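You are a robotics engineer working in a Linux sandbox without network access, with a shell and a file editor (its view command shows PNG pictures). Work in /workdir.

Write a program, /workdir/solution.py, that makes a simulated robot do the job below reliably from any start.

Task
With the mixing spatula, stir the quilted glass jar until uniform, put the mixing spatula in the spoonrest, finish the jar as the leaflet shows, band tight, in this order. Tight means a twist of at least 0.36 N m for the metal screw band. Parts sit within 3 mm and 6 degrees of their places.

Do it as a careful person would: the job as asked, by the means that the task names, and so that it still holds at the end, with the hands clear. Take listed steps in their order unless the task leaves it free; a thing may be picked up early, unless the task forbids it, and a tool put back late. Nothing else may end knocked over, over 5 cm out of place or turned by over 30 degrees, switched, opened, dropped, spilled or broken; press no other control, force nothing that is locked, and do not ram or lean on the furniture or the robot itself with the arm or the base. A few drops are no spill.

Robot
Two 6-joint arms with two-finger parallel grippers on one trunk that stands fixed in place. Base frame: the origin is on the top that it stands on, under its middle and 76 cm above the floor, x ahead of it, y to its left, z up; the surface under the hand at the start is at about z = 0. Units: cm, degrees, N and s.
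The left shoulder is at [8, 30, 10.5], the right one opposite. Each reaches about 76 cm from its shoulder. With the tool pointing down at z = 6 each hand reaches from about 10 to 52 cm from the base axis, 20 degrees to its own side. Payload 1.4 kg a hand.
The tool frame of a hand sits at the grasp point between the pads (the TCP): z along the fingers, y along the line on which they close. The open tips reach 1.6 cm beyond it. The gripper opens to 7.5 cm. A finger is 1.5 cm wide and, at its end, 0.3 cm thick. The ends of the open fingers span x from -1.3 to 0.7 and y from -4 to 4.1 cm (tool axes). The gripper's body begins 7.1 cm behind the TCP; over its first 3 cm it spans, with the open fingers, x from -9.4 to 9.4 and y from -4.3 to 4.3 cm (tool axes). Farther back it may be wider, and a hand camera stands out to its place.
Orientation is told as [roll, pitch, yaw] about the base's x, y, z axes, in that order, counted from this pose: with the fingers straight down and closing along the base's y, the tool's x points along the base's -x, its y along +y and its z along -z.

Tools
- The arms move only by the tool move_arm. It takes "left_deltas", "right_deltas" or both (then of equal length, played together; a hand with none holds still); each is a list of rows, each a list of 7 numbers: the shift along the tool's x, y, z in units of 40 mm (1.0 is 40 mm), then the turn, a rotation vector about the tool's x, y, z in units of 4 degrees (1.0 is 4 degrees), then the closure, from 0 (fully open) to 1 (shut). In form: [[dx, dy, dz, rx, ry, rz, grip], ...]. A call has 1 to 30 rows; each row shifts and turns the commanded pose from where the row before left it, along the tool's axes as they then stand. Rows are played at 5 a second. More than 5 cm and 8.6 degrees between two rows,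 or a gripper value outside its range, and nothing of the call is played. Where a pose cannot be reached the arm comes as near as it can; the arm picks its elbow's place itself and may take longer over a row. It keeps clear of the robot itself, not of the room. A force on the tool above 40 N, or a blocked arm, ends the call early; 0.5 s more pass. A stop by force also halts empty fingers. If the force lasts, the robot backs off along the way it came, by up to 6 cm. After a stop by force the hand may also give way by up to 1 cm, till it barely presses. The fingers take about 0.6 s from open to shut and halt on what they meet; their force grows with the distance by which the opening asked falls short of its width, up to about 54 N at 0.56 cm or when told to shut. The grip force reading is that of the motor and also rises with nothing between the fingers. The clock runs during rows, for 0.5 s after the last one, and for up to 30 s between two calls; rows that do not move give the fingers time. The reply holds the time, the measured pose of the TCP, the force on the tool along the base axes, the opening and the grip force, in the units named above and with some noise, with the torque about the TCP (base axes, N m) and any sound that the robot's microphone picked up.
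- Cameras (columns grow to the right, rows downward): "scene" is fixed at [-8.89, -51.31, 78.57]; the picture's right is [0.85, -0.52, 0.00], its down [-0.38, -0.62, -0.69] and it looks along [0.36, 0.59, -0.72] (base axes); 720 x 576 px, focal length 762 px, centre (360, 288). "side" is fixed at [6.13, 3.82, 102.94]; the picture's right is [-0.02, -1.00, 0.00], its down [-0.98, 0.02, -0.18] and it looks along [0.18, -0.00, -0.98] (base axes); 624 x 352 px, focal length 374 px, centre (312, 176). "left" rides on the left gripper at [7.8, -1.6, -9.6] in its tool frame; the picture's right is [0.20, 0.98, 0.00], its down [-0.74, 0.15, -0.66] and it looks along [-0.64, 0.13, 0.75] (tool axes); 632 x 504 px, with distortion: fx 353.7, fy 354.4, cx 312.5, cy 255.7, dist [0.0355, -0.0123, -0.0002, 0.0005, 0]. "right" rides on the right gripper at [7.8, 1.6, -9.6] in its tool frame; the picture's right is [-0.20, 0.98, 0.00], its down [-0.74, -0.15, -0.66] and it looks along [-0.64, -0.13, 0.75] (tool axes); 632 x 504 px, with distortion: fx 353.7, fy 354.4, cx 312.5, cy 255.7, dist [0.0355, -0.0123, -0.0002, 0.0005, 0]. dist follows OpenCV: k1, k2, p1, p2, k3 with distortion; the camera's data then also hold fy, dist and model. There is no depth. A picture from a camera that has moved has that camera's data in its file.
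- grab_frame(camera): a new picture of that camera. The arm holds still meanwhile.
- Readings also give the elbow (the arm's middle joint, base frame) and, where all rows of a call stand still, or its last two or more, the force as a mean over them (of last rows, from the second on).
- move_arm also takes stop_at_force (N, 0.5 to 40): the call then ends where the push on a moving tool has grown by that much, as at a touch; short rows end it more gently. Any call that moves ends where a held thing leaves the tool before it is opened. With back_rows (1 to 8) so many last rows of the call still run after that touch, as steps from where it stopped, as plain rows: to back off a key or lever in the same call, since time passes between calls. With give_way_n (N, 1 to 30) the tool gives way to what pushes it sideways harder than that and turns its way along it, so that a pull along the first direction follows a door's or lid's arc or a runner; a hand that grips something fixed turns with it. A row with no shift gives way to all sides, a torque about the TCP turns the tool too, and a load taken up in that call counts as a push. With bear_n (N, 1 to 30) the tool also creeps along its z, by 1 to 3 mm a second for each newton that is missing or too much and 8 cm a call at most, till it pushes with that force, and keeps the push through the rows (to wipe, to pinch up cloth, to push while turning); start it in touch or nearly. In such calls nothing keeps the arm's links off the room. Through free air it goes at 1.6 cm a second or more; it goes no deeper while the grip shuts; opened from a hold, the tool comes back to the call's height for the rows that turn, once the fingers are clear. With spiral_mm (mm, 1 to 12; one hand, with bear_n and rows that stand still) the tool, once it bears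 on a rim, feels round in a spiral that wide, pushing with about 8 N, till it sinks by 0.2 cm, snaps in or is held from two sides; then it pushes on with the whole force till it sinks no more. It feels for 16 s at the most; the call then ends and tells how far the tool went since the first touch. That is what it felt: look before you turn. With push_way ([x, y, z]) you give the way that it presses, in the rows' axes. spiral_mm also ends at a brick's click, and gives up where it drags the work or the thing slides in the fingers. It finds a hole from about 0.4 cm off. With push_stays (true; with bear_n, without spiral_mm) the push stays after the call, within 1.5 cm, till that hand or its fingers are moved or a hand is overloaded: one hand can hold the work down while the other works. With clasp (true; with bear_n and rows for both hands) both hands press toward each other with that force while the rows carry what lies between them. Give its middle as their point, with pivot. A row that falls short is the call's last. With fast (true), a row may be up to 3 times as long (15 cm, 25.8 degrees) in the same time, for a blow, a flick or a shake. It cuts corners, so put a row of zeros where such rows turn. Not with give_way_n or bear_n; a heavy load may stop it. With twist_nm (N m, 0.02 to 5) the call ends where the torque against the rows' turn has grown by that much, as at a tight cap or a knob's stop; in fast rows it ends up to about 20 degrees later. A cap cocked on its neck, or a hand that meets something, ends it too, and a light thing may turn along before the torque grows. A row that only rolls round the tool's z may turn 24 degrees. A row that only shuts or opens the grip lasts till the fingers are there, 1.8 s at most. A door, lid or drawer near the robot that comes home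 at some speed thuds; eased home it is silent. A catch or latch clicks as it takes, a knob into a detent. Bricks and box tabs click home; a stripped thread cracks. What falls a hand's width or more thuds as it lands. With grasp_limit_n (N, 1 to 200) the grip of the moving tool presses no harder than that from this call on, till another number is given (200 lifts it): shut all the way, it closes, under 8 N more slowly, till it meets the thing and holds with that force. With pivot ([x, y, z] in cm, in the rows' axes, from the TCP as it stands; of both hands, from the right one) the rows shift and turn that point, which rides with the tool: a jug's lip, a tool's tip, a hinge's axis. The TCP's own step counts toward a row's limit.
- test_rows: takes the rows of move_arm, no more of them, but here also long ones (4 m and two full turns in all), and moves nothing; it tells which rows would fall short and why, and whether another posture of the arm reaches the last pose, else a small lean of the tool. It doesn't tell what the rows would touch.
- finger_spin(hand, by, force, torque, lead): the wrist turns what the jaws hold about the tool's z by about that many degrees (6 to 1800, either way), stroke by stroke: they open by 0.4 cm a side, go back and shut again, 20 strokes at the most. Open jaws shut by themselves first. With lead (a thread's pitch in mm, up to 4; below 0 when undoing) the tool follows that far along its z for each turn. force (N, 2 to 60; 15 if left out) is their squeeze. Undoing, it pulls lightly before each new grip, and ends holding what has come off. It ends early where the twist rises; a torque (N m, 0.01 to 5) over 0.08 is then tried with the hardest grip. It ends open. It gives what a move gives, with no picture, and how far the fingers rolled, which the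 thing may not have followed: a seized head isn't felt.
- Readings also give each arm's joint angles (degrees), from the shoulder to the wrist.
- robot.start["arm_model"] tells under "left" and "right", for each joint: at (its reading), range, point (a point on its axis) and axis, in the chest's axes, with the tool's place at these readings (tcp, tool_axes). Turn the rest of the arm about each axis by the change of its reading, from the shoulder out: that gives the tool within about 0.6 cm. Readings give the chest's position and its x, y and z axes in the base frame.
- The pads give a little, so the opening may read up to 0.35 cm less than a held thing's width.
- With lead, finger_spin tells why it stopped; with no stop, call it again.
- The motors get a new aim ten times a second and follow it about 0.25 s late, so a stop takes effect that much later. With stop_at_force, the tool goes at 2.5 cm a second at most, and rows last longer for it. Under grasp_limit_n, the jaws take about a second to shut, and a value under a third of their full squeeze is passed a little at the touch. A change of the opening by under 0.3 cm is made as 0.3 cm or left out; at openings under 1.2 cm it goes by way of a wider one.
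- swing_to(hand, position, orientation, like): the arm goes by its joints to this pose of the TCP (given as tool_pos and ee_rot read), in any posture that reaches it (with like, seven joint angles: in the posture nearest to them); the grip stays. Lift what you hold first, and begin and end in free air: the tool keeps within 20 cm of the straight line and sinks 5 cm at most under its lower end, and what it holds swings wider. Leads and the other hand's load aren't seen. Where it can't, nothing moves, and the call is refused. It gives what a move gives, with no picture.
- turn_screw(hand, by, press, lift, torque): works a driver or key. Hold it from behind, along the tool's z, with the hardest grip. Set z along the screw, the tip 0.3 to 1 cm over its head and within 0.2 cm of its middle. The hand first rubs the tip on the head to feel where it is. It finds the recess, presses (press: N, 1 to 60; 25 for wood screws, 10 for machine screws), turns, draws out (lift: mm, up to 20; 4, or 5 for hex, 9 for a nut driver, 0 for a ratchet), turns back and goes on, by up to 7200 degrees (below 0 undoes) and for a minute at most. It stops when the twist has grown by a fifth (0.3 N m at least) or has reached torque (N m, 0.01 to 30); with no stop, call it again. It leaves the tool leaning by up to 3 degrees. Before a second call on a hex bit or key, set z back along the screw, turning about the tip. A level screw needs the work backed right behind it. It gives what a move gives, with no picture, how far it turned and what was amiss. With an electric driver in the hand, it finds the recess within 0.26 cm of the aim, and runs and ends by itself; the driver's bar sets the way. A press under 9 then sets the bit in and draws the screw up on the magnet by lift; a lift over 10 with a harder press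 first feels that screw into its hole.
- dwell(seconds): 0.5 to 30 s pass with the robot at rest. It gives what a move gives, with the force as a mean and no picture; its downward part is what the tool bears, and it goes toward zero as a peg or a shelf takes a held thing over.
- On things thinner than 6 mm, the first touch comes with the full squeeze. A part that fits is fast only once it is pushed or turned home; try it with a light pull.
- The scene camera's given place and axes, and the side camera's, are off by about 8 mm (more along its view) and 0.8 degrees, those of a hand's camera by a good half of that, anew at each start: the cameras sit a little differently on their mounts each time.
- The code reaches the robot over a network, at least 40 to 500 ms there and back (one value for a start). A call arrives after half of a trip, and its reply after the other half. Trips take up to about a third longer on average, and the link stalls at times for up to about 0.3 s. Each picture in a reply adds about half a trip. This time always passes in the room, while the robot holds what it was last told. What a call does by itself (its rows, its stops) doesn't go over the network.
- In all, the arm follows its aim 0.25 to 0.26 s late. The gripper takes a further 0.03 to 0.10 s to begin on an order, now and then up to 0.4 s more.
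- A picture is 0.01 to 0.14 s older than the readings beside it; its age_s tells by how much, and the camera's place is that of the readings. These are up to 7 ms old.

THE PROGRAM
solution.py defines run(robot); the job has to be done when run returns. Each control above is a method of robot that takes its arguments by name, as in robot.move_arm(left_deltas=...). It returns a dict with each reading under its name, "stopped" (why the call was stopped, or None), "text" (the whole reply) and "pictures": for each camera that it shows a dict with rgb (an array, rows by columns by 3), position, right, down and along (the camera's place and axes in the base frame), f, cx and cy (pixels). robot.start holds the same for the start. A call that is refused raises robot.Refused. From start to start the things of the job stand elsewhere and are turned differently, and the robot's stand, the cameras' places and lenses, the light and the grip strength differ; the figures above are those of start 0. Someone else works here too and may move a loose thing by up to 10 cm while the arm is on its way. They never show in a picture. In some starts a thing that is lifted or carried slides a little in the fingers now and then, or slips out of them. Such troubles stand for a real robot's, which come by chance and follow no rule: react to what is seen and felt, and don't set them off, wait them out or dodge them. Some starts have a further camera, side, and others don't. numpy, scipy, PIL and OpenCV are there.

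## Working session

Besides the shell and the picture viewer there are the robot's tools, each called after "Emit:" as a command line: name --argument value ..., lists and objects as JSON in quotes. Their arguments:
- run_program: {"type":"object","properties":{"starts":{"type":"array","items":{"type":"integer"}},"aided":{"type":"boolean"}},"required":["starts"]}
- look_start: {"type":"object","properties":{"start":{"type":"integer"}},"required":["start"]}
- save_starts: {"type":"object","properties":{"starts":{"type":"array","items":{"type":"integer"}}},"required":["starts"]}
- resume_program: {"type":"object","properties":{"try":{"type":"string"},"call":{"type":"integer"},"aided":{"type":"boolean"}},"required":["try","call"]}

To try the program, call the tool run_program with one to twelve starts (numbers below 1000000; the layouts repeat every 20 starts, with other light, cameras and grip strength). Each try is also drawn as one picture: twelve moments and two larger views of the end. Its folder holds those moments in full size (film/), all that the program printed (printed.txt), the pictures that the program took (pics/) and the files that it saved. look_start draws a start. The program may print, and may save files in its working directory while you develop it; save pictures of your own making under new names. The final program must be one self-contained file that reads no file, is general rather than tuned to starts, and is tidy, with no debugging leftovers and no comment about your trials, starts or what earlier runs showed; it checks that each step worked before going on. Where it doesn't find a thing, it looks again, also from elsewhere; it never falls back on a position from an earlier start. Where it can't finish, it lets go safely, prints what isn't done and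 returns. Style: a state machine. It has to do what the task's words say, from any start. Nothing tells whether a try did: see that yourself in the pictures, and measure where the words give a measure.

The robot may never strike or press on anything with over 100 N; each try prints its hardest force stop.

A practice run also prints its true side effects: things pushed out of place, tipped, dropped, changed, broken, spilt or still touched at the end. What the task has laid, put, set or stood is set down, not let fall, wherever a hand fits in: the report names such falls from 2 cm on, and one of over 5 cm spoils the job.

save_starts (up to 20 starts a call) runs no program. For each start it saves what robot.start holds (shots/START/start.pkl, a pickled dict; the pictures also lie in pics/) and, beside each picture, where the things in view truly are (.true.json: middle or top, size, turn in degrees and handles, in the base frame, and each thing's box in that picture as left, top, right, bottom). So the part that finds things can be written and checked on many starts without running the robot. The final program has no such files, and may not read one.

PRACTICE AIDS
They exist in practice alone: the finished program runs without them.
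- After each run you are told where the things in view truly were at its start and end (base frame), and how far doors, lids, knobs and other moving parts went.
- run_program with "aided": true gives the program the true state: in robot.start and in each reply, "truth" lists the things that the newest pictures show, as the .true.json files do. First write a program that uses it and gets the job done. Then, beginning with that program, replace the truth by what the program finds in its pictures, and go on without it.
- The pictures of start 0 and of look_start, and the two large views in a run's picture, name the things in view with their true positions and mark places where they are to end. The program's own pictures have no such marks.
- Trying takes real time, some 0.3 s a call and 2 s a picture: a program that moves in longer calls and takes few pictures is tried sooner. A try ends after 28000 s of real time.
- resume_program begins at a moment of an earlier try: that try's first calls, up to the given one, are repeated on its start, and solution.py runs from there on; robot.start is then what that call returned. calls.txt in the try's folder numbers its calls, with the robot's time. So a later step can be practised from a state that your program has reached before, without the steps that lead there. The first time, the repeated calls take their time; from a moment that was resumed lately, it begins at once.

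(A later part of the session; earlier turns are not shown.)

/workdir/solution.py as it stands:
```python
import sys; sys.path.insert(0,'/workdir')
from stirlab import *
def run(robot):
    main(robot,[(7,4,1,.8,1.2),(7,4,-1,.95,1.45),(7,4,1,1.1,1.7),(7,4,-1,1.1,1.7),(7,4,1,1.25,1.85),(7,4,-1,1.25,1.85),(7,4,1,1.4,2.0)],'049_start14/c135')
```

```bash
cd /workdir && cat dev.py; echo ------; cat meas.py; echo ------; cat dry2.py; echo -----; cat hands.py; echo ----; cat mont.py truth.py; nproc; free -g
```

```text
"""dev harness: loads src/*.py into module 'core'"""
import sys,types,glob,pickle,os,time,traceback
sys.path.insert(0,'/workdir')
core=types.ModuleType('core');sys.modules['core']=core
for f in sorted(glob.glob('/workdir/src/*.py')): exec(compile(open(f).read(),f,'exec'),core.__dict__)
from core import *
from mont import montage
np.set_printoptions(precision=2,suppress=True,linewidth=220)
_log=None
def log(*a):
    global _log
    if _log is None: _log=open('log.txt','a')
    print(*[round(float(x),2) if isinstance(x,(float,np.floating)) else x for x in a],file=_log,flush=True)
core.log=log
STD=('stopped','text','t','truth','pictures','chest position','chest axes','taken')
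class Proxy:
    def __init__(s,robot,n=0): s.r=robot;s.n=n;s.start=robot.start;s.Refused=robot.Refused;s.truth={};s.take(robot.start);s.t=0;s.hook=None
    def take(s,rep):
        for t in rep.get('truth') or []: s.truth[t['name']]=t
    def __getattr__(s,name):
        if name.startswith('__'): raise AttributeError(name)
        def f(**kw):
            s.n+=1
            try: rep=getattr(s.r,name)(**kw)
            except s.Refused as e: log('#',s.n,name,'REFUSED',e);raise
            s.take(rep);s.t=rep.get('t',s.t);s.last=rep
            ex={k:v for k,v in rep.items() if k not in STD and not k.startswith(('left_','right_')) and 'joints allow' not in k and 'stops so far' not in k and name!='test_rows'}
            if ex or rep['stopped']: log('#',s.n,name,rep['stopped'] or '',ex)
            if s.hook: s.hook(name,kw,rep)
            return rep
        return f
    def T(s,key):
        if not any(key in k for k in s.truth): return dict(yaw=None)
        t=[v for k,v in s.truth.items() if key in k][0];return t
    def say(s,*keys): return ' | '.join(f"{k} {s.T(k).get('centre')} y{s.T(k)['yaw']} t{s.T(k).get('tilt')}" for k in keys)
def save(name,rig,**extra):
    r=rig.robot;rig.robot=None
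    pickle.dump(dict(rig=rig,n=r.n,truth=r.truth,**extra),open(name+'.pkl','wb'));rig.robot=r
    log('saved',name,'call',r.n);print('saved',name,'call',r.n)
def load(path,robot=None):
    d=pickle.load(open(f'/workdir/runs/{path}.pkl','rb'))
    for a in (d['rig'].left,d['rig'].right):
        if not hasattr(a,'aim'): a.aim=None
        if not hasattr(a,'push'): a.push=0.;a.push_point=TIP;a.held=None;a.hold=np.eye(4)
    if type(robot).__name__=='Fake': robot.adopt(d['rig'])
    if robot is not None:
        p=Proxy(robot,d['n']);p.truth={**d['truth'],**p.truth};d['rig'].robot=p
    return d
def fixed(robot,cam='scene'):
    p=robot.grab_frame(camera=cam)['pictures'][cam];return View(p,stated_camera(p))
SURVEY={'left':[(0,-10,95,75,90,-30),(-5,-30,110,75,90,-90),(25,-25,110,80,115,-95),(40,0,110,80,135,-80),(40,-5,95,80,115,-100),(80,-25,125,75,140,-95),(35,-20,105,82,90,0),(-5,-10,115,75,45,50),(0,-25,120,80,45,80),(5,-20,100,75,65,60),(10,10,85,80,65,90),(25,-15,120,30,70,100),(45,-5,90,80,75,85),(40,-15,95,75,95,95)],
'right':[(0,-10,95,75,90,-30),(-5,-30,110,75,90,-90),(50,-10,115,55,125,-100),(55,10,75,80,105,-100),(75,-5,105,75,135,-95),(60,-15,105,80,120,-75),(35,-20,105,82,90,0),(40,0,90,80,65,80),(15,15,90,80,40,65),(20,0,110,70,45,90),(-5,-15,115,70,40,85),(10,-20,125,35,40,75),(25,-25,120,65,50,85),(5,-30,110,80,60,70)]}
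PARK=(0,-20,105,70,90,0)
def view_pose(arm,point,toward,dist,roll,pixel=(0,-0.3)):
    """tool pose: camera at point - toward*dist, point at normalised pixel"""
    ray=arm.mount[:3,:3]@unit([*pixel,1]);R0=hand_turn(roll,0);a=R0@ray;b=unit(toward)
    R=turn(unit(np.cross(a,b))*np.degrees(np.arccos(a@b)))@R0
    return pose(np.array(point)-b*dist-R@arm.mount[:3,3],R)
------
from dev import *
def closeups():
    rig=load('006_start8/cal')['rig'];out=[]
    for d in pickle.load(open('/workdir/runs/004_start8/data.pkl','rb'))['data']:
        arm=getattr(rig,d['side']);arm.note(d['r']);v=View(d['pic'],arm.pose@arm.mount);v.tool=arm.pose;v.opening=arm.opening;out.append(v)
    return out
def plane(v,o,a,b,ra,rb,ppc,grid=1):
    A,B=np.meshgrid(np.arange(ra[0],ra[1],1/ppc),np.arange(rb[1],rb[0],-1/ppc))
    uv=v.project(np.array(o)+A[...,None]*a+B[...,None]*b).astype(np.float32)
    im=cv2.remap(v.rgb,uv[...,0],uv[...,1],cv2.INTER_CUBIC)
    if grid:
      for x in np.arange(np.ceil(ra[0]),ra[1],grid):
        for y in np.arange(np.ceil(rb[0]),rb[1],grid): cv2.circle(im,(int(round((x-ra[0])*ppc)),int(round((rb[1]-y)*ppc))),1,(255,0,0),-1)
        cv2.putText(im,'%g'%x,(int((x-ra[0])*ppc)-5,im.shape[0]-4),0,.35,(255,255,0),1)
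      for y in np.arange(np.ceil(rb[0]),rb[1],grid): cv2.putText(im,'%g'%y,(2,int((rb[1]-y)*ppc)+4),0,.35,(255,255,0),1)
    return im
def upright(v,xy,r,rb,ppc):
    o=np.r_[xy,0];a=unit(np.cross(o-v.camera[:3,3],Z));return plane(v,o,a,Z,(-r,r),rb,ppc)
def row(ims,path='tmp/a.png'):
    def h(ims):
        H=max(i.shape[0] for i in ims);return np.hstack([np.pad(i,((0,H-i.shape[0]+4),(0,4),(0,0))) for i in ims])
    rows=[h(r) for r in (ims if isinstance(ims[0],list) else [ims])];W=max(r.shape[1] for r in rows)
    cv2.imwrite('/workdir/'+path,np.vstack([np.pad(r,((0,0),(0,W-r.shape[1]),(0,0))) for r in rows])[:,:,::-1])
def overlay(v,edges,frame,size=420,pad=25):
    eye=apply(inverse(frame),v.camera[:3,3]);P=v.project(apply(frame,np.vstack([e.seen_from(eye)[0] for e in edges])))
    Q=np.clip(P,0,(632,504));c=(Q.min(0)+Q.max(0))/2;h=(Q.max(0)-Q.min(0)).max()/2+pad;s=size/2/h
    im=cv2.warpAffine(v.rgb,np.array([[s,0,size/2-s*c[0]],[0,s,size/2-s*c[1]]]),(size,size),flags=cv2.INTER_CUBIC)
    ok=sample(clear_mask(v),P[None],cv2.INTER_NEAREST)[0]
    for p,o in zip((P-c)*s+size/2,ok):
        if abs(p).max()<5000: cv2.circle(im,tuple((p*16).astype(int)),12,(255,0,0) if o else (0,80,255),-1,cv2.LINE_AA,4)
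    return im
def rzmap(items,rr,zz,ppc=80,arc=(0,180)):
    Rg,Zg=np.meshgrid(np.arange(*rr,1/ppc),np.arange(zz[1],zz[0],-1/ppc));tot=0;n=1e-6
    for v,F in items:
        im=cv2.GaussianBlur(np.log(v.rgb+np.float32(25)),(0,0),.7);g=np.sqrt(((cv2.Sobel(im,5,1,0)/8)**2+(cv2.Sobel(im,5,0,1)/8)**2).mean(2));g=g/(g+.06);m=np.float32(clear_mask(v))
        h=heading(apply(inverse(F),v.camera[:3,3]))
        for a in np.arange(-175,180,10):
            if not arc[0]<=abs(a)<=arc[1]: continue
            uv=v.project(apply(F,Rg[...,None]*direction(a+h)+Zg[...,None]*Z));w=sample(m,uv).min();tot=tot+w*sample(g,uv,cv2.INTER_CUBIC);n+=w
    im=tot/n;im=cv2.applyColorMap(np.uint8(255*(im-im.min())/np.ptp(im)),cv2.COLORMAP_TURBO)[:,:,::-1].copy()
    for r in np.arange(np.ceil(rr[0]*2)/2,rr[1],.5):
        for z in np.arange(np.ceil(zz[0]*2)/2,zz[1],.5):
            p=(int((r-rr[0])*ppc),int((zz[1]-z)*ppc));cv2.circle(im,p,1,(255,255,255),-1)
            if r%1==0 and z%1==0: cv2.putText(im,'%g,%g'%(r,z),p,0,.35,(255,255,255),1)
    return im
def radial(items,z,rr,arc,y=0):
    r=np.arange(*rr,.02);tot=0;n=1e-6
    for v,F in items:
        im=cv2.GaussianBlur(np.log(v.rgb+np.float32(25)),(0,0),.6);m=np.float32(clear_mask(v));e=apply(inverse(F),v.camera[:3,3])-Y*y
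        a=np.arange(-177.5,180,5);a=np.radians(a[(abs(a)>=arc[0])&(abs(a)<=arc[1])]+heading(e))
        uv=v.project(apply(F,np.stack([np.outer(np.cos(a),r),np.outer(np.sin(a),r)+y,np.full((len(a),len(r)),z)],-1)))
        g=np.linalg.norm(np.gradient(sample(im,uv,cv2.INTER_CUBIC),axis=1),axis=2)/1.73/np.linalg.norm(np.gradient(uv,axis=1),axis=2);g=g/(g+.04);w=sample(m,uv).min(1);tot=tot+w@g;n+=w.sum()
    p=tot/n;k=[i for i in range(1,len(r)-1) if p[i]>p[i-1] and p[i]>=p[i+1]];k=sorted(sorted(k,key=lambda i:-p[i])[:5])
    return ' '.join('%.2f(%d)'%(r[i],100*p[i]) for i in k)
------
"""oracle dry run: python dry2.py layout [thing dx dy]..."""
import sys
from dev import *
from truth import truth
from hands import hand,cKDTree
src=open('/workdir/dry.py').read();exec(src[src.index('class Fake'):src.index('os.makedirs')])
KEY={'jar':'quilted','lid':'flat metal','band':'screw band','label':'scrub label','collar':'collar','scoop':'scoop','vial':'vial','spatula':'spatula','spoonrest':'spoonrest','board':'board'}
ST=dict(STATES)
def dry(s,moves={},check=True,only=None,verbose=False):
    T=truth(s);f=Fake();b=Bench(f);cur=[None,None];worst={};where={}
    def true(th):
        t=[v for k,v in T.items() if KEY[th.name] in k][0];c=np.array(t.get('centre',t.get('top')));m=moves.get(th.name,(0,0,0))
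        return level(np.r_[c[:2]+m[:2],th.heights[0]],(t['yaw']+(0 if th in(Spatula,Spoonrest) else 90)+m[2])*(len(th.yaws)>1))
    other=[(26,34.5,2.1,10.5),(33.5,41.5,1.7,8.2),(48.5,43.5,4.5,8),(-1,0,2.6,30),(0,0,5,6),(35.5,-2.7,2.2,1.8),(51.5,-23,4.5,5)]
    def survey(s):
        s.park(*s.arms)
        for th in THINGS: s.places[th]=true(th)
        s.clutter=np.array([np.r_[x,y,0]+r*direction(a) for x,y,r,h in other for a in range(0,360,45)])
    Bench.survey=survey;core.fit_edges=lambda e,g,v,sp,*a,**k:(g,.9);core.tint=lambda *a:0.;core.TURNS=1;core.ROUNDS=(1,1)
    def shut(a,force):
        a.closure=1.;a.play([],still=1);a.opening=f.w[a.side]=Jar.width if(a.side=='right' and cur[1] is Band) else cur[1].width;f.lock[a.side]=a.opening
    Arm.press=lambda a,*x:None;Arm.shut=shut;f.lock={};f.rows=0;ma=f.move_arm;rp=f.rep;f.tq=0
    def rep():
        for k in list(f.lock):
            if f.w[k]>f.lock[k]: del f.lock[k]
            else: f.w[k]=f.lock[k]
        r=rp()
        if len(f.lock)==2: f.tq+=1
        r['left_wrist_torque']=[0,0,1.2*(f.tq>7)];return r
    f.rep=rep;H={}
    def note(k,d):
        if d<worst.get((cur[0],k),9):
            worst[cur[0],k]=d;fr=sys._getframe()
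            while '/src/' not in fr.f_code.co_filename or 'b_arm' in fr.f_code.co_filename: fr=fr.f_back
            where[cur[0],k]='@%s:%d'%(fr.f_code.co_name,fr.f_lineno)+(' %s %s %s %s'%(b.left.true_pose(f.q['left'])[:3,3].round(),f.q['left'].round(),b.right.true_pose(f.q['right'])[:3,3].round(),f.q['right'].round()) if verbose else '')
    def move_arm(**kw):
        for k in('left','right'):
            for row in kw.get(k+'_deltas',[]):
                f.rep=lambda:None;ma(**{k+'_deltas':[row]});f.t-=.9;f.rep=rep
                note('joint',f.c[k].margin(f.q[k])/2)
                if not check: continue
                W={}
                for a in b.arms:
                    w=round(max(f.w[a.side],f.lock.get(a.side,0)))
                    if(a.side,w)not in H: H[a.side,w]=hand(a,w)[::5]
                    W[a.side]=apply(a.true_pose(f.q[a.side]),H[a.side,w])
                a=getattr(b,k);P=W[k]
                if a.held is Spatula: P=np.vstack([P,apply(a.true_pose(f.q[k])@a.hold,np.linspace(-Spatula.tip,Spatula.tip,18))])
                if np.linalg.norm(W['left'].mean(0)-W['right'].mean(0))<35: note('hands',cKDTree(W['left' if k=='right' else 'right']).query(P,distance_upper_bound=3)[0].min()-.5)
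                for x,y,r,h in other: note('o%d'%y,np.hypot(np.maximum(np.hypot(P[:,0]-x,P[:,1]-y)-r,0),np.maximum(P[:,2]-h,0)).min())
                for th,F in b.places.items():
                    if th is not cur[1] and th is not a.held and th not in(Board,Spoonrest) and(F[2,3]<8 or th in(Scoop,Vial)): note(th.name,th.distance(F,P).min())
                m=(P[:,1]>-12)&(P[:,1]<27)&(P[:,2]<27)
                if m.any(): note('leaf',((48.8+.58*P[m,2]-P[m,0])*.865).min())
        f.t+=.9;f.rows+=1;return rep()
    f.move_arm=move_arm
    def ws(n,g):
        def h(b,th):
            cur[:]=n,th
            if only and not any(o in n for o in only+('survey',)): return
            try: return g(b,th)
            except StepFailed as e: print('!!',n,e);raise KeyboardInterrupt
        return h
    for k,v in ST.items(): STATES[k]=(ws(k,v[0]),)+v[1:]
    try: work(b,ORDER[0]);cur[0]='end';b.park(*b.arms)
    except KeyboardInterrupt: pass
    print(s,moves,'t',round(f.t),'calls',f.rows,('\n' if verbose else '; ').join('%s/%s %.1f%s'%(k[0].replace(' the ',' ')[:14],k[1],v,where[k]) for k,v in worst.items() if v<1 and not(k[1]=='jar' and not k[0].startswith('take'))),flush=True)
if __name__=='__main__':
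    for s in sys.argv[1:]: dry(int(s))
-----
from dev import *
from scipy.spatial import ConvexHull,cKDTree
def surf(P,step=.3):
    P=np.array(P,float);h=ConvexHull(P);out=[]
    for t in h.simplices:
        a,b,c=P[t];n=int(max(np.linalg.norm(b-a),np.linalg.norm(c-a),np.linalg.norm(c-b))/step)+1
        out+=[a+(b-a)*i/n+(c-a)*j/n for i in range(n+1) for j in range(n+1-i)]
    return np.unique((np.array(out)/step*1.5).round(),axis=0)*step/1.5
def box(lo,hi): return [[x,y,z] for x in(lo[0],hi[0]) for y in(lo[1],hi[1]) for z in(lo[2],hi[2])]
def hand(arm,w):
    P=[surf((FINGER+Y*w/2)*(1,s,1)) for s in(1,-1)]+[surf(box((-10.3,-4.3,-8.7),(1.5,4.3,-7))),surf(box((-7.4,-3,-20),(-1.4,3,-8.7)),.5)]
    P.append(surf(apply(arm.stated_mount,box((-1.4,-1.4,-2.6),(1.4,1.4,.2)))))
    return np.vstack(P)
from truth import truth
def world(s,skip=()):
    t=truth(s);t=t if isinstance(t,dict) else {x['name']:x for x in t}
    g=lambda k:np.array([v for n,v in t.items() if k in n][0]['centre'])
    C=dict(van=(26,34.5,2.1,10.5),lav=(33.5,41.5,1.7,8.2),b=(30,48.5,1.7,8),tub=(48.5,43.5,4.5,8),jar=(31.1,5.1,3.7,10.6),scoop=(*g('scoop')[:2],1.1,8.1),vial=(*g('vial')[:2],1.1,6.3),collar=(*g('collar')[:2],4.5,2.4),ped=(*g('flat')[:2],2.7,2),label=(*(g('label')[:2]+(1.8,0)),3,4),pole=(0,0,3,80),spoon=(35.5,-2.7,2.2,1.8),ram=(51.5,-23,4.5,5))
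    def dist(P):
        o={}
        for k,(x,y,r,h) in C.items():
            if k in skip: continue
            a=np.hypot(P[:,0]-x,P[:,1]-y)-r;b=P[:,2]-h;o[k]=np.where((a<0)&(b<0),np.maximum(a,b),np.hypot(np.maximum(a,0),np.maximum(b,0))).min()
        o['table']=(P[:,2]-.9*((P[:,0]>37)&(P[:,1]>5)&(P[:,1]<34))).min()
        m=(P[:,1]>-12)&(P[:,1]<27)&(P[:,2]<27);o['leaf']=((48.8+.58*P[m,2]-P[m,0])*.865).min() if m.any() else 99
        k=min(o,key=o.get);return '%s %.1f'%(k,o[k])
    return g,dist
----
import cv2,numpy as np
def montage(ims,cols,w,path='tmp/a.png',labels=None):
    if not ims: return
    h=int(max(i.shape[0]*w/i.shape[1] for i in ims));out=[]
    for k,im in enumerate(ims):
        t=np.zeros((h,w,3),np.uint8);hh=int(im.shape[0]*w/im.shape[1])
        t[:hh]=cv2.resize(np.ascontiguousarray(im),(w,hh),interpolation=cv2.INTER_AREA if w<im.shape[1] else cv2.INTER_CUBIC)
        cv2.putText(t,str(labels[k] if labels is not None else k),(4,16),0,0.55,(255,0,0),2);out.append(t)
    while len(out)%cols: out.append(np.zeros_like(out[0]))
    cv2.imwrite(path,np.vstack([np.hstack(out[i:i+cols]) for i in range(0,len(out),cols)])[:,:,::-1])
import json,glob
def truth(s):
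    T={}
    for f in glob.glob(f'/workdir/shots/{s}/pics/*.true.json'):
        for t in json.load(open(f))['things']:
            T[t['name']]=t
    return T
if __name__=='__main__':
    names=['mixing spatula','quilted glass jar','spoonrest inside','flat metal lid','metal screw band','jar finishing board','round scrub label','jar collar','small wooden scoop','essential oil vial']
    for n in names:
        print(n)
        for s in range(20):
            t=truth(s).get(n)
            if t: print('  ',s,t.get('centre',t.get('top')),t['size'],t['yaw'],t.get('foot_top_z'))
            else: print('  ',s,None)
    print(set(n for s in range(20) for n in truth(s)))
2
               total        used        free      shared  buff/cache   available
Mem:               3           0           3           0           0           3
Swap:              0           0           0
```

```bash
cd /workdir && cat dry.py; echo -----; cat runs/049_start0/log.txt | cut -c1-150
```

```text
"""kinematic dry run of solution.py"""
import os,runpy
from dev import *
class Fake:
    class Refused(Exception): pass
    def __init__(s): s.start=pickle.load(open('/workdir/shots/8/start.pkl','rb'));s.t=0;s.adopt(Rig(s))
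    def adopt(s,rig):
        s.c={a.side:a.chain for a in(rig.left,rig.right)};s.q={a.side:a.goal.copy() for a in(rig.left,rig.right)};s.w={a.side:a.opening for a in(rig.left,rig.right)}
        s.aim={a.side:a.chain.forward(a.goal) if a.aim is None else a.aim for a in(rig.left,rig.right)}
    def rep(s):
        r=dict(stopped=None,t=s.t,text='')
        for k in s.c:
            T=s.c[k].forward(s.q[k]);r.update({k+'_tool_pos':T[:3,3],k+'_ee_rot':Rotation.from_matrix(T[:3,:3]@DOWN).as_euler('xyz',degrees=True),k+'_joint angles':np.insert(s.q[k],2,0),k+'_wrist_force':[0,0,0],k+'_wrist_torque':[0,0,0],k+'_grip_width':s.w[k],k+'_grip_force':0})
        return r
    def move_arm(s,**kw):
        for k in s.c:
            for row in kw.get(k+'_deltas',[]):
                row=np.array(row)
                if np.linalg.norm(row[:3])*4>5 or np.linalg.norm(row[3:6])*4>8.6: raise s.Refused('row too long %s'%row)
                s.aim[k]=s.aim[k]@pose(row[:3]*4,turn(row[3:6]*4));q=s.c[k].solve(s.aim[k],s.q[k]);s.q[k]=np.clip(s.q[k],q-FRICTION,q+FRICTION);s.w[k]=7.5*(1-row[6]);s.t+=.2
        s.t+=.9;return s.rep()
    def swing_to(s,hand,position,orientation,like):
        s.aim[hand]=pose(position,Rotation.from_euler('xyz',orientation,degrees=True).as_matrix()@DOWN);return s.rep()
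    def dwell(s,seconds): return s.rep()
    def test_rows(s,**k): return dict(text="ok")
    def grab_frame(s,camera): return dict(stopped=None,pictures={camera:{**s.start['pictures'][camera],'rgb':np.full_like(s.start['pictures'][camera]['rgb'],128)}})
os.makedirs('/tmp/dry',exist_ok=True);os.chdir('/tmp/dry');open('log.txt','w')
f=Fake();runpy.run_path('/workdir/solution.py')['run'](f);print('dry ok',round(f.t),'s')
-----
== survey the table call 0 t 0 01:39:58
   find jar [30.98  5.3  -0.29] 0 T [31.1, 5.1, 5.1] -90.0
   find lid [20.61 13.86  1.93] 0 T [21.0, 13.7, 2.1] -93.0
   find band [28.22 25.19 -0.62] 0 T [28.5, 24.9, 0.8] -60.0
   find label [43.16 30.79  3.23] 0 T [43.4, 30.4, 3.9] -90.0
   find collar [41.99 12.35  0.24] 0 T [42.2, 12.1, 1.7] -90.0
   find scoop [46.45 24.37  0.05] 0 T [46.6, 24.0, 4.5] -90.0
   find vial [46.47 18.83  0.09] 0 T [46.6, 18.5, 3.6] -90.0
   find spatula [ 16.09 -14.27   0.15] -15 T [16.3, -14.1, 0.3] -16.0
   find spoonrest [41.88 -7.25 -0.66] 90 T [42.0, -7.5, 0.4] -90.0
   find board [42.74 19.73 -0.75] 0 T [43.0, 19.5, 2.0] -90.0
== take the spatula call 62 t 92.8 01:42:46
# 63 test_rows  {'every row is in reach': ''}
# 64 test_rows  {'every row is in reach': ''}
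   fit 21 spatula  ['r66'] [ 16.27 -14.46   0.17] y-16 t0 q0.69 d0.26 T [16.3, -14.1, 0.3] 
   fit 22 spatula  ['r68'] [ 16.19 -14.39   0.2 ] y-16 t0 q0.65 d0.12 T [16.3, -14.1, 0.3] 
   land 70 [-0.06 -0.01  0.25]
   shut 71 1.29 [ 0.  -0.1  0.6]
== stir call 72 t 138.7 01:43:31
   fit 23 jar  ['l75', 'l77'] [30.99  5.23 -0.26] y0 t0 q0.56 d0.08 T [31.1, 5.1, 5.1] 
   tint 77 0.29
   fit 24 spatula _held ['l75', 'l77'] [31.27  5.6  20.28] y32 t90 q0.76 d0.56 T [31.2, 5.1, 20.5] 90
   fit 25 jar  ['l75', 'l79'] [30.98  5.24 -0.25] y0 t0 q0.56 d0.02 T [31.1, 5.1, 5.1] 
      ~ 82 jar [31.3  4.4  5.1] y-86 t0
   fit 26 jar  ['l86', 'l88'] [31.08  4.49 -0.3 ] y0 t0 q0.55 d0.76 T [31.3, 4.4, 5.1] 
   tint 88 0.14
   fit 27 spatula _held ['l86', 'l88'] [31.01  4.99 20.2 ] y-97 t88 q0.75 d0.29 T [30.9, 4.6, 20.5] 88
== lay the spatula in the spoonrest call 89 t 183.1 01:45:47
# 91 test_rows  {'right hand would fall short': 'row 1, 2 (row 1: joint 4 at its end (1 is at the shoulder); short by 28.8 cm and 152.0 degrees; anoth
   fit 28 spoonrest  ['r94'] [41.89 -6.96 -0.46] y90 t0 q0.81 d0.36 T [42.0, -7.5, 0.4] 
   fit 29 spatula _held ['r94'] [42.18 -7.7   6.01] y92 t0 q0.71 d0.51 T [42.2, -7.5, 6.4] 1
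   land 101 [-0.   -0.04  0.31]
      ~ 103 spatula [41.9 -6.8  0.7] y89 t0
   fit 30 spatula  ['r105'] [41.78 -6.67  0.77] y89 t0 q0.64 d0.66 T [41.9, -6.8, 0.7] 
== take the lid call 106 t 213.8 01:46:39
# 107 test_rows  {'every row is in reach': ''}
   fit 31 lid  ['l109'] [20.63 13.94  1.95] y-90 t0 q0.74 d0.09 T [21.0, 13.7, 2.1] 
   fit 32 lid  ['l111'] [20.66 13.83  1.94] y-90 t0 q0.70 d0.11 T [21.0, 13.7, 2.1] 
   land 113 [-0.08  0.03  0.02]
   shut 114 6.66 [-0.3  0.2  1. ]
== lay the lid on call 115 t 230.0 01:47:00
   fit 33 lid _held ['l118'] [34.15 11.07 12.81] y-0 t1 q0.84 d0.08 T [34.2, 10.8, 13.2] 1
   fit 34 jar  ['l118'] [31.16  4.59 -0.56] y0 t0 q0.60 d0.29 T [31.3, 4.4, 5.1] 
   land 122 [-0.01  0.07  0.  ]
      ~ 124 lid [31.2  4.4 10.2] y-3 t0
   fit 35 lid  ['l126'] [31.09  4.67  9.77] y-0 t0 q0.71 d0.11 T [31.2, 4.4, 10.2] 
== centre the lid call 127 t 252.2 01:47:45
   fit 36 lid  ['l129'] [31.11  4.65  9.84] y0 t0 q0.69 d0.13 T [31.2, 4.4, 10.2] 
   land 133 [-0.05  0.06  0.15]
   shut 134 6.65 [-0.  -0.6  1.4]
   fit 37 lid  ['l139'] [31.    4.72  9.88] y0 t0 q0.62 d0.14 T [31.2, 4.5, 10.2] 
   land 141 [-0.    0.05  0.18]
   shut 142 6.67 [ 1.3 -0.4  1.5]
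== take the band call 146 t 283.6 01:48:30
# 147 test_rows  {'every row is in reach': ''}
   fit 38 band  ['l149'] [28.28 25.09 -0.48] y-30 t0 q0.67 d0.19 T [28.5, 24.9, 0.8] 
   fit 39 band  ['l151'] [28.28 25.09 -0.45] y-30 t0 q0.63 d0.03 T [28.5, 24.9, 0.8] 
   land 154 [-0.06  0.05 -0.16]
   shut 156 7.2 [ 1.3 -0.4 -0.1]
== start the band call 157 t 301.7 01:48:53
   fit 40 band _held ['l159'] [30.26 11.66 12.74] y39 t1 q0.76 d0.22 T [30.4, 11.5, 13.9] 1
   fit 41 lid  ['l159'] [31.15  4.61 10.05] y0 t0 q0.73 d0.25 T [31.3, 4.4, 10.2] 
   hook 163 0.9
      ~ 165 jar [31.1  4.   5.1] y-95 t1
      ~ 165 lid [31.   4.1 10.3] y-12 t1
      ~ 167 band [31.1  4.  10.1] y-140 t1
      ~ 168 lid [31.3  3.9 10.2] y-13 t0
== tighten the band call 169 t 329.3 01:50:00
   fit 42 band  ['r172'] [31.25  3.92  9.05] y0 t0 q0.80 d0.81 T [31.2, 4.0, 10.1] 
   shut 175 6.17 [ 1.  -0.1 -0. ]
   fit 43 band  ['l176'] [31.91  3.85  8.67] y0 t0 q0.58 d0.76 T [31.3, 4.0, 10.1] 
   shut 179 7.25 [-1.9  1.3 -0.1]
      ~ 180 band [31.2  4.1 10.1] y-152 t0
      ~ 181 band [31.2  4.1 10. ] y-165 t0
      ~ 182 band [31.2  4.1 10. ] y-178 t0
      ~ 183 band [31.2  4.1 10. ] y169 t0
      ~ 184 band [31.3  4.2 10. ] y156 t1
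      ~ 186 band [31.2  4.1  9.9] y141 t0
   twist_band 186 0.06
      ~ 187 band [31.2  4.1 10. ] y163 t0
   shut 189 7.21 [-1.2  1.   0.2]
      ~ 190 band [31.3  4.  10. ] y150 t0
      ~ 191 band [31.2  4.1  9.9] y136 t0
      ~ 192 band [31.3  4.1  9.9] y123 t0
      ~ 193 band [31.3  4.2  9.9] y110 t1
      ~ 194 band [31.3  4.1  9.9] y97 t1
      ~ 196 band [31.3  4.1  9.8] y87 t0
   twist_band 196 0.06
      ~ 197 band [31.2  4.1  9.9] y108 t0
   shut 199 7.18 [-1.6  1.4  0.1]
      ~ 200 band [31.2  4.1  9.9] y95 t0
      ~ 201 lid [31.1  4.1 10.2] y-12 t0
      ~ 201 band [31.1  4.2  9.8] y81 t0
      ~ 202 band [31.1  4.2  9.8] y68 t0
      ~ 203 band [31.2  4.2  9.8] y55 t0
      ~ 204 band [31.2  4.2  9.8] y42 t1
      ~ 206 band [31.2  4.2  9.8] y29 t0
   twist_band 206 0.09
      ~ 207 band [31.2  4.1  9.8] y48 t0
   shut 209 7.17 [-1.5  1.   0. ]
      ~ 210 band [31.2  4.1  9.8] y35 t0
      ~ 211 band [31.2  4.2  9.7] y22 t0
      ~ 212 jar [31.3  4.3  5.1] y-96 t1
      ~ 212 lid [31.4  4.2 10.3] y-13 t1
      ~ 212 band [31.4  4.3  9.8] y10 t1
      ~ 214 jar [31.6  4.3  5.1] y-97 t1
      ~ 214 lid [31.7  4.3 10.3] y-14 t1
      ~ 214 band [31.7  4.3  9.8] y3 t1
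      ~ 215 band [31.7  4.3  9.8] y-1 t1
      ~ 217 lid [31.4  4.1 10.3] y-13 t1
      ~ 217 band [31.4  4.2  9.7] y1 t1
   twist_band 217 0.55
      ~ 219 lid [31.5  4.4 10.2] y-14 t0
== take the label call 221 t 420.6 01:54:31
   fit 44 collar  ['r225'] [41.84 11.91  0.5 ] y1 t0 q0.57 d0.54 T [42.2, 12.1, 1.7] 
   fit 45 label  ['l229'] [43.12 30.9   3.42] y0 t0 q0.82 d0.22 T [43.4, 30.4, 3.9] 
      ~ 230 label [43.4 30.4  4.2] y-90 t0
   one_sided 231 0.01
      ~ 232 label [44.1 30.2  5.1] y-91 t2
      ~ 232 scoop [47.1 23.7  5. ] y-92 t2
      ~ 232 vial [47.  18.3  4. ] y-92 t2
      ~ 232 board [43.4 19.4  2.4] y-91 t2
   feel 233 (array([ 0.75,  0.45, -4.97]), array([ 0.63,  0.1 , 16.14]))
      ~ 234 label [44.  30.3  3.9] y-91 t0
      ~ 234 scoop [47.1 23.8  4.5] y-92 t0
      ~ 234 vial [46.9 18.3  3.6] y-91 t0
      ~ 234 board [43.4 19.4  2. ] y-91 t0
!! take the label 234 the label does not come off its block
      ~ 238 collar [42.4 11.8  1.7] y-91 t0
== take the label call 238 t 462.8 01:56:17
   fit 46 collar  ['r241'] [42.06 11.59  0.46] y-1 t0 q0.57 d0.39 T [42.4, 11.8, 1.7] 
   fit 47 label  ['l245'] [43.7  30.8   3.43] y0 t0 q0.81 d0.59 T [44.0, 30.3, 3.9] 
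      ~ 246 label [44.1 30.3  4.2] y-91 t0
   one_sided 247 0.01
      ~ 248 label [44.5 30.2  4.8] y-92 t1
      ~ 248 scoop [47.4 23.7  4.8] y-93 t1
      ~ 248 vial [47.2 18.2  3.8] y-93 t1
      ~ 248 board [43.6 19.4  2.2] y-92 t1
      ~ 249 label [44.5 30.2  5.1] y-92 t1
   feel 249 (array([-0.04,  1.48, -5.29]), array([ 0.07, -0.57, 18.12]))
# 250 move_arm stopped in row 2 (right hand): the force on the tool passed its limit at 40 N (the readings are from after the stop); the commanded pos
      ~ 250 label [44.5 30.2  3.9] y-92 t0
      ~ 250 scoop [47.5 23.7  4.5] y-93 t0
# 251 swing_to  {'stops so far': '1, the hardest at 40 N'}
!! take the label 251 the left arm stopped: stopped in row 2 (right hand): the force on the tool passed its limit at 40 N (the readings are from after
# 252 swing_to  {'stops so far': '1, the hardest at 40 N'}
# 253 move_arm  {'stops so far': '1, the hardest at 40 N'}
# 254 swing_to  {'stops so far': '1, the hardest at 40 N'}
# 255 move_arm  {'stops so far': '1, the hardest at 40 N'}
== take the label call 255 t 498.1 01:58:07
# 256 move_arm  {'stops so far': '1, the hardest at 40 N'}
# 257 move_arm  {'stops so far': '1, the hardest at 40 N'}
   fit 48 collar  ['r258'] [42.26 11.6   0.56] y-2 t0 q0.57 d0.22 T [42.6, 11.8, 1.7] 
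# 259 move_arm  {'stops so far': '1, the hardest at 40 N'}
# 260 move_arm  {'stops so far': '1, the hardest at 40 N'}
# 261 move_arm  {'stops so far': '1, the hardest at 40 N'}
   fit 49 label  ['l262'] [44.18 30.7   3.43] y0 t0 q0.80 d0.49 T [44.5, 30.2, 3.9] 
# 263 move_arm  {'stops so far': '1, the hardest at 40 N'}
      ~ 263 label [44.5 30.2  4.2] y-92 t0
# 264 move_arm  {'stops so far': '1, the hardest at 40 N'}
   one_sided 264 0.01
# 265 move_arm  {'stops so far': '1, the hardest at 40 N'}
      ~ 265 label [46.8 30.3  6.4] y-90 t48
      ~ 265 collar [42.7 11.9  1.6] y-93 t0
      ~ 265 vial [47.4 18.2  3.6] y-93 t0
      ~ 265 board [43.8 19.4  2. ] y-93 t0
# 266 dwell  {'stops so far': '1, the hardest at 40 N'}
   feel 266 (array([ 1.98, -0.02,  0.37]), array([ 0.22,  0.57, 18.7 ]))
# 267 move_arm  {'stops so far': '1, the hardest at 40 N'}
      ~ 267 label [45.2 30.2 12.9] y-90 t8
# 268 move_arm  {'stops so far': '1, the hardest at 40 N'}
# 269 move_arm  {'stops so far': '1, the hardest at 40 N'}
== stick the label on call 269 t 532.7 01:59:53
# 270 move_arm  {'stops so far': '1, the hardest at 40 N'}
# 271 move_arm  {'stops so far': '1, the hardest at 40 N'}
# 272 move_arm  {'stops so far': '1, the hardest at 40 N'}
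   fit 50 band  ['r273'] [31.47  4.28  8.6 ] y0 t0 q0.81 d0.61 T [31.5, 4.3, 9.7] 
# 274 move_arm  {'stops so far': '1, the hardest at 40 N'}
   fit 51 band  ['r276'] [31.42  4.31  8.58] y0 t0 q0.72 d0.06 T [31.5, 4.3, 9.7] 
   fit 52 band  ['l275'] [31.37  4.46  8.41] y0 t0 q0.55 d0.24 T [31.5, 4.3, 9.7] 
   fit 53 label abel ['r276'] [31.5   4.11 11.82] y-0 t11 q0.80 d0.29 T [31.5, 4.0, 12.6] 8
# 277 move_arm  {'stops so far': '1, the hardest at 40 N'}
# 278 move_arm  {'stops so far': '1, the hardest at 40 N'}
# 279 move_arm  {'stops so far': '1, the hardest at 40 N'}
# 280 move_arm  {'stops so far': '1, the hardest at 40 N'}
# 281 move_arm  {'stops so far': '1, the hardest at 40 N'}
   fit 54 band  ['r283'] [31.38  4.4   8.51] y0 t0 q0.69 d0.12 T [31.5, 4.3, 9.7] 
   fit 55 band  ['l282'] [31.51  4.48  8.28] y0 t0 q0.65 d0.27 T [31.5, 4.3, 9.7] 
   fit 56 label abel ['r283'] [31.49  4.35 10.88] y-0 t9 q0.81 d0.47 T [31.3, 4.3, 11.8] 8
# 284 move_arm  {'stops so far': '1, the hardest at 40 N'}
# 285 move_arm  {'stops so far': '1, the hardest at 40 N'}
# 286 move_arm  {'stops so far': '1, the hardest at 40 N'}
      ~ 286 label [31.4  4.5 11. ] y-91 t3
# 287 move_arm  {'stops so far': '1, the hardest at 40 N'}
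      ~ 287 label [31.4  4.6 11. ] y-91 t6
# 288 move_arm  {'stops so far': '1, the hardest at 40 N'}
# 289 move_arm  {'stops so far': '1, the hardest at 40 N'}
      ~ 289 jar [31.2  4.3  5.2] y-96 t3
      ~ 289 lid [30.8  4.3 10.4] y-10 t3
      ~ 289 label [30.6  4.4 10.9] y-88 t3
      ~ 289 band [30.9  4.3  9.8] y0 t3
   one_sided 289 1.57
# 290 move_arm  {'stops so far': '1, the hardest at 40 N'}
      ~ 290 jar [31.5  4.4  5.1] y-96 t0
      ~ 290 lid [31.5  4.4 10.2] y-9 t0
      ~ 290 label [31.4  4.5 10.6] y-86 t0
      ~ 290 band [31.5  4.4  9.7] y0 t0
# 291 move_arm  {'stops so far': '1, the hardest at 40 N'}
# 292 move_arm  {'stops so far': '1, the hardest at 40 N'}
== smooth the label call 293 t 572.5 02:01:59
# 294 move_arm  {'stops so far': '1, the hardest at 40 N'}
# 295 move_arm  {'stops so far': '1, the hardest at 40 N'}
# 296 move_arm  {'stops so far': '1, the hardest at 40 N'}
# 297 move_arm  {'stops so far': '1, the hardest at 40 N'}
# 298 move_arm  {'stops so far': '1, the hardest at 40 N'}
# 299 move_arm  {'stops so far': '1, the hardest at 40 N'}
# 300 move_arm  {'stops so far': '1, the hardest at 40 N'}
# 301 move_arm  {'stops so far': '1, the hardest at 40 N'}
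# 302 move_arm  {'stops so far': '1, the hardest at 40 N'}
# 303 move_arm  {'stops so far': '1, the hardest at 40 N'}
# 304 move_arm  {'stops so far': '1, the hardest at 40 N'}
# 305 move_arm  {'stops so far': '1, the hardest at 40 N'}
# 306 move_arm  {'stops so far': '1, the hardest at 40 N'}
   fit 57 band  ['r307'] [31.42  4.49  8.51] y0 t0 q0.83 d0.25 T [31.5, 4.4, 9.7] 
   fit 58 label  ['r307'] [31.36  4.35 10.16] y0 t0 q0.81 d0.29 T [31.4, 4.5, 10.4] 
== take the collar call 308 t 596.6 02:03:08
# 309 test_rows  {'every row is in reach': ''}
# 310 move_arm  {'stops so far': '1, the hardest at 40 N'}
   fit 59 collar  ['l311'] [42.36 12.35  0.49] y-3 t0 q0.62 d0.76 T [42.7, 11.9, 1.7] 
# 312 move_arm  {'stops so far': '1, the hardest at 40 N'}
   fit 60 collar  ['l313'] [42.45 12.4   0.35] y-3 t0 q0.63 d0.18 T [42.7, 11.9, 1.7] 
# 314 move_arm  {'stops so far': '1, the hardest at 40 N'}
# 315 move_arm  {'stops so far': '1, the hardest at 40 N'}
# 316 move_arm  {'stops so far': '1, the hardest at 40 N'}
   land 316 [ 0.14 -0.07  0.11]
# 317 move_arm  {'stops so far': '1, the hardest at 40 N'}
   shut 317 1.81 [-0.9  0.1 -0.1]
# 318 move_arm  {'stops so far': '1, the hardest at 40 N'}
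== fit the collar call 318 t 613.3 02:03:31
# 319 move_arm  {'stops so far': '1, the hardest at 40 N'}
   fit 61 collar _held ['l320'] [31.42 -0.09 12.47] y-0 t1 q0.63 d0.14 T [31.5, -0.4, 13.6] 1
   fit 62 band  ['l320'] [31.37  4.64  8.39] y0 t0 q0.61 d0.20 T [31.5, 4.4, 9.7] 
# 321 move_arm  {'stops so far': '1, the hardest at 40 N'}
# 322 move_arm  {'stops so far': '1, the hardest at 40 N'}
# 323 move_arm  {'stops so far': '1, the hardest at 40 N'}
# 324 move_arm  {'stops so far': '1, the hardest at 40 N'}
   hook 324 1.22
# 325 move_arm  {'stops so far': '1, the hardest at 40 N'}
# 326 move_arm  {'stops so far': '1, the hardest at 40 N'}
      ~ 326 collar [31.4  4.4 10. ] y-90 t0
# 327 move_arm  {'stops so far': '1, the hardest at 40 N'}
== seat the collar call 328 t 630.4 02:04:15
# 329 move_arm  {'stops so far': '1, the hardest at 40 N'}
   fit 63 collar  ['l330'] [31.19  4.78  8.92] y0 t0 q0.52 d0.26 T [31.4, 4.4, 10.0] 
# 331 move_arm  {'stops so far': '1, the hardest at 40 N'}
# 332 move_arm  {'stops so far': '1, the hardest at 40 N'}
# 333 move_arm  {'stops so far': '1, the hardest at 40 N'}
      ~ 333 label [31.2  4.5 10.4] y-86 t1
# 334 move_arm  {'stops so far': '1, the hardest at 40 N'}
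# 335 move_arm  {'stops so far': '1, the hardest at 40 N'}
# 336 move_arm  {'stops so far': '1, the hardest at 40 N'}
   fit 64 collar  ['l337'] [31.14  4.75  8.94] y0 t0 q0.54 d0.06 T [31.4, 4.4, 10.0] 
== take the scoop call 338 t 644.6 02:05:13
# 339 test_rows  {'every row is in reach': ''}
# 340 move_arm  {'stops so far': '1, the hardest at 40 N'}
   fit 65 scoop  ['l341'] [47.25 24.03  0.36] y0 t0 q0.76 d0.93 T [47.6, 23.7, 4.5] 
# 342 move_arm  {'stops so far': '1, the hardest at 40 N'}
   fit 66 scoop  ['l343'] [47.35 24.01  0.2 ] y0 t0 q0.82 d0.19 T [47.6, 23.7, 4.5] 
# 344 move_arm  {'stops so far': '1, the hardest at 40 N'}
# 345 move_arm  {'stops so far': '1, the hardest at 40 N'}
# 346 move_arm  {'stops so far': '1, the hardest at 40 N'}
# 347 move_arm  {'stops so far': '1, the hardest at 40 N'}
   land 347 [ 0.09 -0.06  0.18]
# 348 move_arm  {'stops so far': '1, the hardest at 40 N'}
   shut 348 1.74 [ 0.5 -0.3  0.6]
# 349 move_arm  {'stops so far': '1, the hardest at 40 N'}
== stand the scoop in its ear call 349 t 662.3 02:05:34
# 350 move_arm  {'stops so far': '1, the hardest at 40 N'}
   fit 67 collar  ['r352'] [31.42  4.13  9.17] y1 t0 q0.58 d0.72 T [31.4, 4.4, 10.0] 
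   fit 68 collar  ['l351'] [31.17  4.64  8.92] y1 t0 q0.55 d0.62 T [31.4, 4.4, 10.0] 
   fit 69 scoop _held ['l351', 'r352'] [30.99 -0.21 11.5 ] y0 t2 q0.89 d0.09 T [31.2, -0.5, 15.4] 1
# 353 move_arm  {'stops so far': '1, the hardest at 40 N'}
# 354 move_arm  {'stops so far': '1, the hardest at 40 N'}
# 355 move_arm  {'stops so far': '1, the hardest at 40 N'}
# 356 move_arm  {'stops so far': '1, the hardest at 40 N'}
# 357 move_arm  {'stops so far': '1, the hardest at 40 N'}
# 358 move_arm  {'stops so far': '1, the hardest at 40 N'}
# 359 move_arm  {'stops so far': '1, the hardest at 40 N'}
   fit 70 collar  ['r361'] [31.42  4.15  9.14] y1 t0 q0.59 d0.60 T [31.4, 4.4, 10.0] 
   fit 71 collar  ['l360'] [31.19  4.64  8.88] y1 t0 q0.58 d0.60 T [31.4, 4.4, 10.0] 
   fit 72 scoop _held ['l360', 'r361'] [31.2  -0.15 10.72] y1 t1 q0.88 d0.04 T [31.3, -0.5, 14.6] 2
# 362 move_arm  {'stops so far': '1, the hardest at 40 N'}
# 363 move_arm  {'stops so far': '1, the hardest at 40 N'}
# 364 move_arm  {'stops so far': '1, the hardest at 40 N'}
# 365 move_arm  {'stops so far': '1, the hardest at 40 N'}
# 366 move_arm  {'stops so far': '1, the hardest at 40 N'}
# 367 move_arm  {'stops so far': '1, the hardest at 40 N'}
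# 368 move_arm  {'stops so far': '1, the hardest at 40 N'}
# 369 move_arm  {'stops so far': '1, the hardest at 40 N'}
# 370 move_arm  {'stops so far': '1, the hardest at 40 N'}
   fit 73 collar  ['r372'] [31.43  4.19  9.09] y1 t0 q0.58 d0.55 T [31.4, 4.4, 10.0] 
   fit 74 collar  ['l371'] [31.19  4.61  8.89] y1 t0 q0.59 d0.52 T [31.4, 4.4, 10.0] 
   fit 75 scoop _held ['l371', 'r372'] [31.21  0.01 10.41] y1 t1 q0.89 d0.02 T [31.3, -0.2, 14.3] 2
# 373 move_arm  {'stops so far': '1, the hardest at 40 N'}
# 374 move_arm  {'stops so far': '1, the hardest at 40 N'}
# 375 move_arm  {'stops so far': '1, the hardest at 40 N'}
# 376 move_arm  {'stops so far': '1, the hardest at 40 N'}
# 377 move_arm  {'stops so far': '1, the hardest at 40 N'}
# 378 move_arm  {'stops so far': '1, the hardest at 40 N'}
# 379 move_arm  {'stops so far': '1, the hardest at 40 N'}
# 380 move_arm  {'stops so far': '1, the hardest at 40 N'}
      ~ 380 scoop [31.4 -0.5 10.1] y-90 t0
# 381 move_arm  {'stops so far': '1, the hardest at 40 N'}
   fit 76 collar  ['l382'] [31.18  4.55  8.87] y1 t0 q0.53 d0.07 T [31.4, 4.4, 10.0] 
   fit 77 scoop  ['l382'] [31.21 -0.29  6.22] y1 t0 q0.64 d0.07 T [31.4, -0.5, 10.2] 
== take the vial call 383 t 702.6 02:06:57
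# 384 test_rows  {'every row is in reach': ''}
# 385 move_arm  {'stops so far': '1, the hardest at 40 N'}
   fit 78 vial  ['l386'] [47.1  18.62  0.23] y0 t0 q0.66 d0.68 T [47.3, 18.2, 3.6] 
# 387 move_arm  {'stops so far': '1, the hardest at 40 N'}
   fit 79 vial  ['l388'] [47.17 18.61  0.08] y0 t0 q0.67 d0.16 T [47.3, 18.2, 3.6] 
# 389 move_arm  {'stops so far': '1, the hardest at 40 N'}
# 390 move_arm  {'stops so far': '1, the hardest at 40 N'}
# 391 move_arm  {'stops so far': '1, the hardest at 40 N'}
   land 391 [ 0.08 -0.07  0.08]
# 392 move_arm  {'stops so far': '1, the hardest at 40 N'}
   shut 392 1.3 [-0.8  0.3  0.2]
# 393 move_arm  {'stops so far': '1, the hardest at 40 N'}
== stand the vial in its ear call 393 t 717.1 02:07:16
# 394 move_arm  {'stops so far': '1, the hardest at 40 N'}
   fit 80 collar  ['r396'] [31.42  4.1   9.14] y1 t0 q0.60 d0.57 T [31.4, 4.4, 10.0] 
   fit 81 collar  ['l395'] [31.18  4.58  8.99] y0 t0 q0.52 d0.55 T [31.4, 4.4, 10.0] 
   fit 82 vial _held ['l395', 'r396'] [30.92  9.32 11.88] y1 t1 q0.59 d0.21 T [31.1, 9.1, 14.8] 
# 397 move_arm  {'stops so far': '1, the hardest at 40 N'}
# 398 move_arm  {'stops so far': '1, the hardest at 40 N'}
# 399 move_arm  {'stops so far': '1, the hardest at 40 N'}
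# 400 move_arm  {'stops so far': '1, the hardest at 40 N'}
# 401 move_arm  {'stops so far': '1, the hardest at 40 N'}
# 402 move_arm  {'stops so far': '1, the hardest at 40 N'}
   fit 83 collar  ['r404'] [31.41  4.1   9.14] y1 t0 q0.61 d0.55 T [31.4, 4.4, 10.0] 
   fit 84 collar  ['l403'] [31.24  4.68  9.  ] y2 t0 q0.51 d0.62 T [31.4, 4.4, 10.0] 
   fit 85 vial _held ['l403', 'r404'] [31.09  9.34 11.1 ] y-0 t1 q0.59 d0.13 T [31.2, 9.0, 14.0] 1
# 405 move_arm  {'stops so far': '1, the hardest at 40 N'}
# 406 move_arm  {'stops so far': '1, the hardest at 40 N'}
# 407 move_arm  {'stops so far': '1, the hardest at 40 N'}
   fit 86 collar  ['r409'] [31.41  4.1   9.13] y1 t0 q0.60 d0.62 T [31.4, 4.4, 10.0] 
   fit 87 collar  ['l408'] [31.27  4.7   9.01] y2 t0 q0.51 d0.62 T [31.4, 4.4, 10.0] 
   fit 88 vial _held ['l408', 'r409'] [31.08  9.44 10.84] y2 t1 q0.61 d0.03 T [31.3, 9.1, 13.7] 1
# 410 move_arm  {'stops so far': '1, the hardest at 40 N'}
# 411 move_arm  {'stops so far': '1, the hardest at 40 N'}
# 412 move_arm  {'stops so far': '1, the hardest at 40 N'}
# 413 move_arm  {'stops so far': '1, the hardest at 40 N'}
      ~ 413 vial [31.6  9.3  9.8] y-92 t0
# 414 move_arm  {'stops so far': '1, the hardest at 40 N'}
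   fit 89 collar  ['l415'] [31.26  4.64  9.  ] y-1 t0 q0.50 d0.06 T [31.5, 4.4, 10.0] 
   fit 90 vial  ['l415'] [31.45  9.55  6.8 ] y-1 t0 q0.75 d0.20 T [31.6, 9.3, 9.8] 
# 417 move_arm  {'stops so far': '1, the hardest at 40 N'}
# 418 move_arm  {'stops so far': '1, the hardest at 40 N'}
end call 418 t 752.4 02:08:26 support [np.int64(3515), np.int64(1879)]
```

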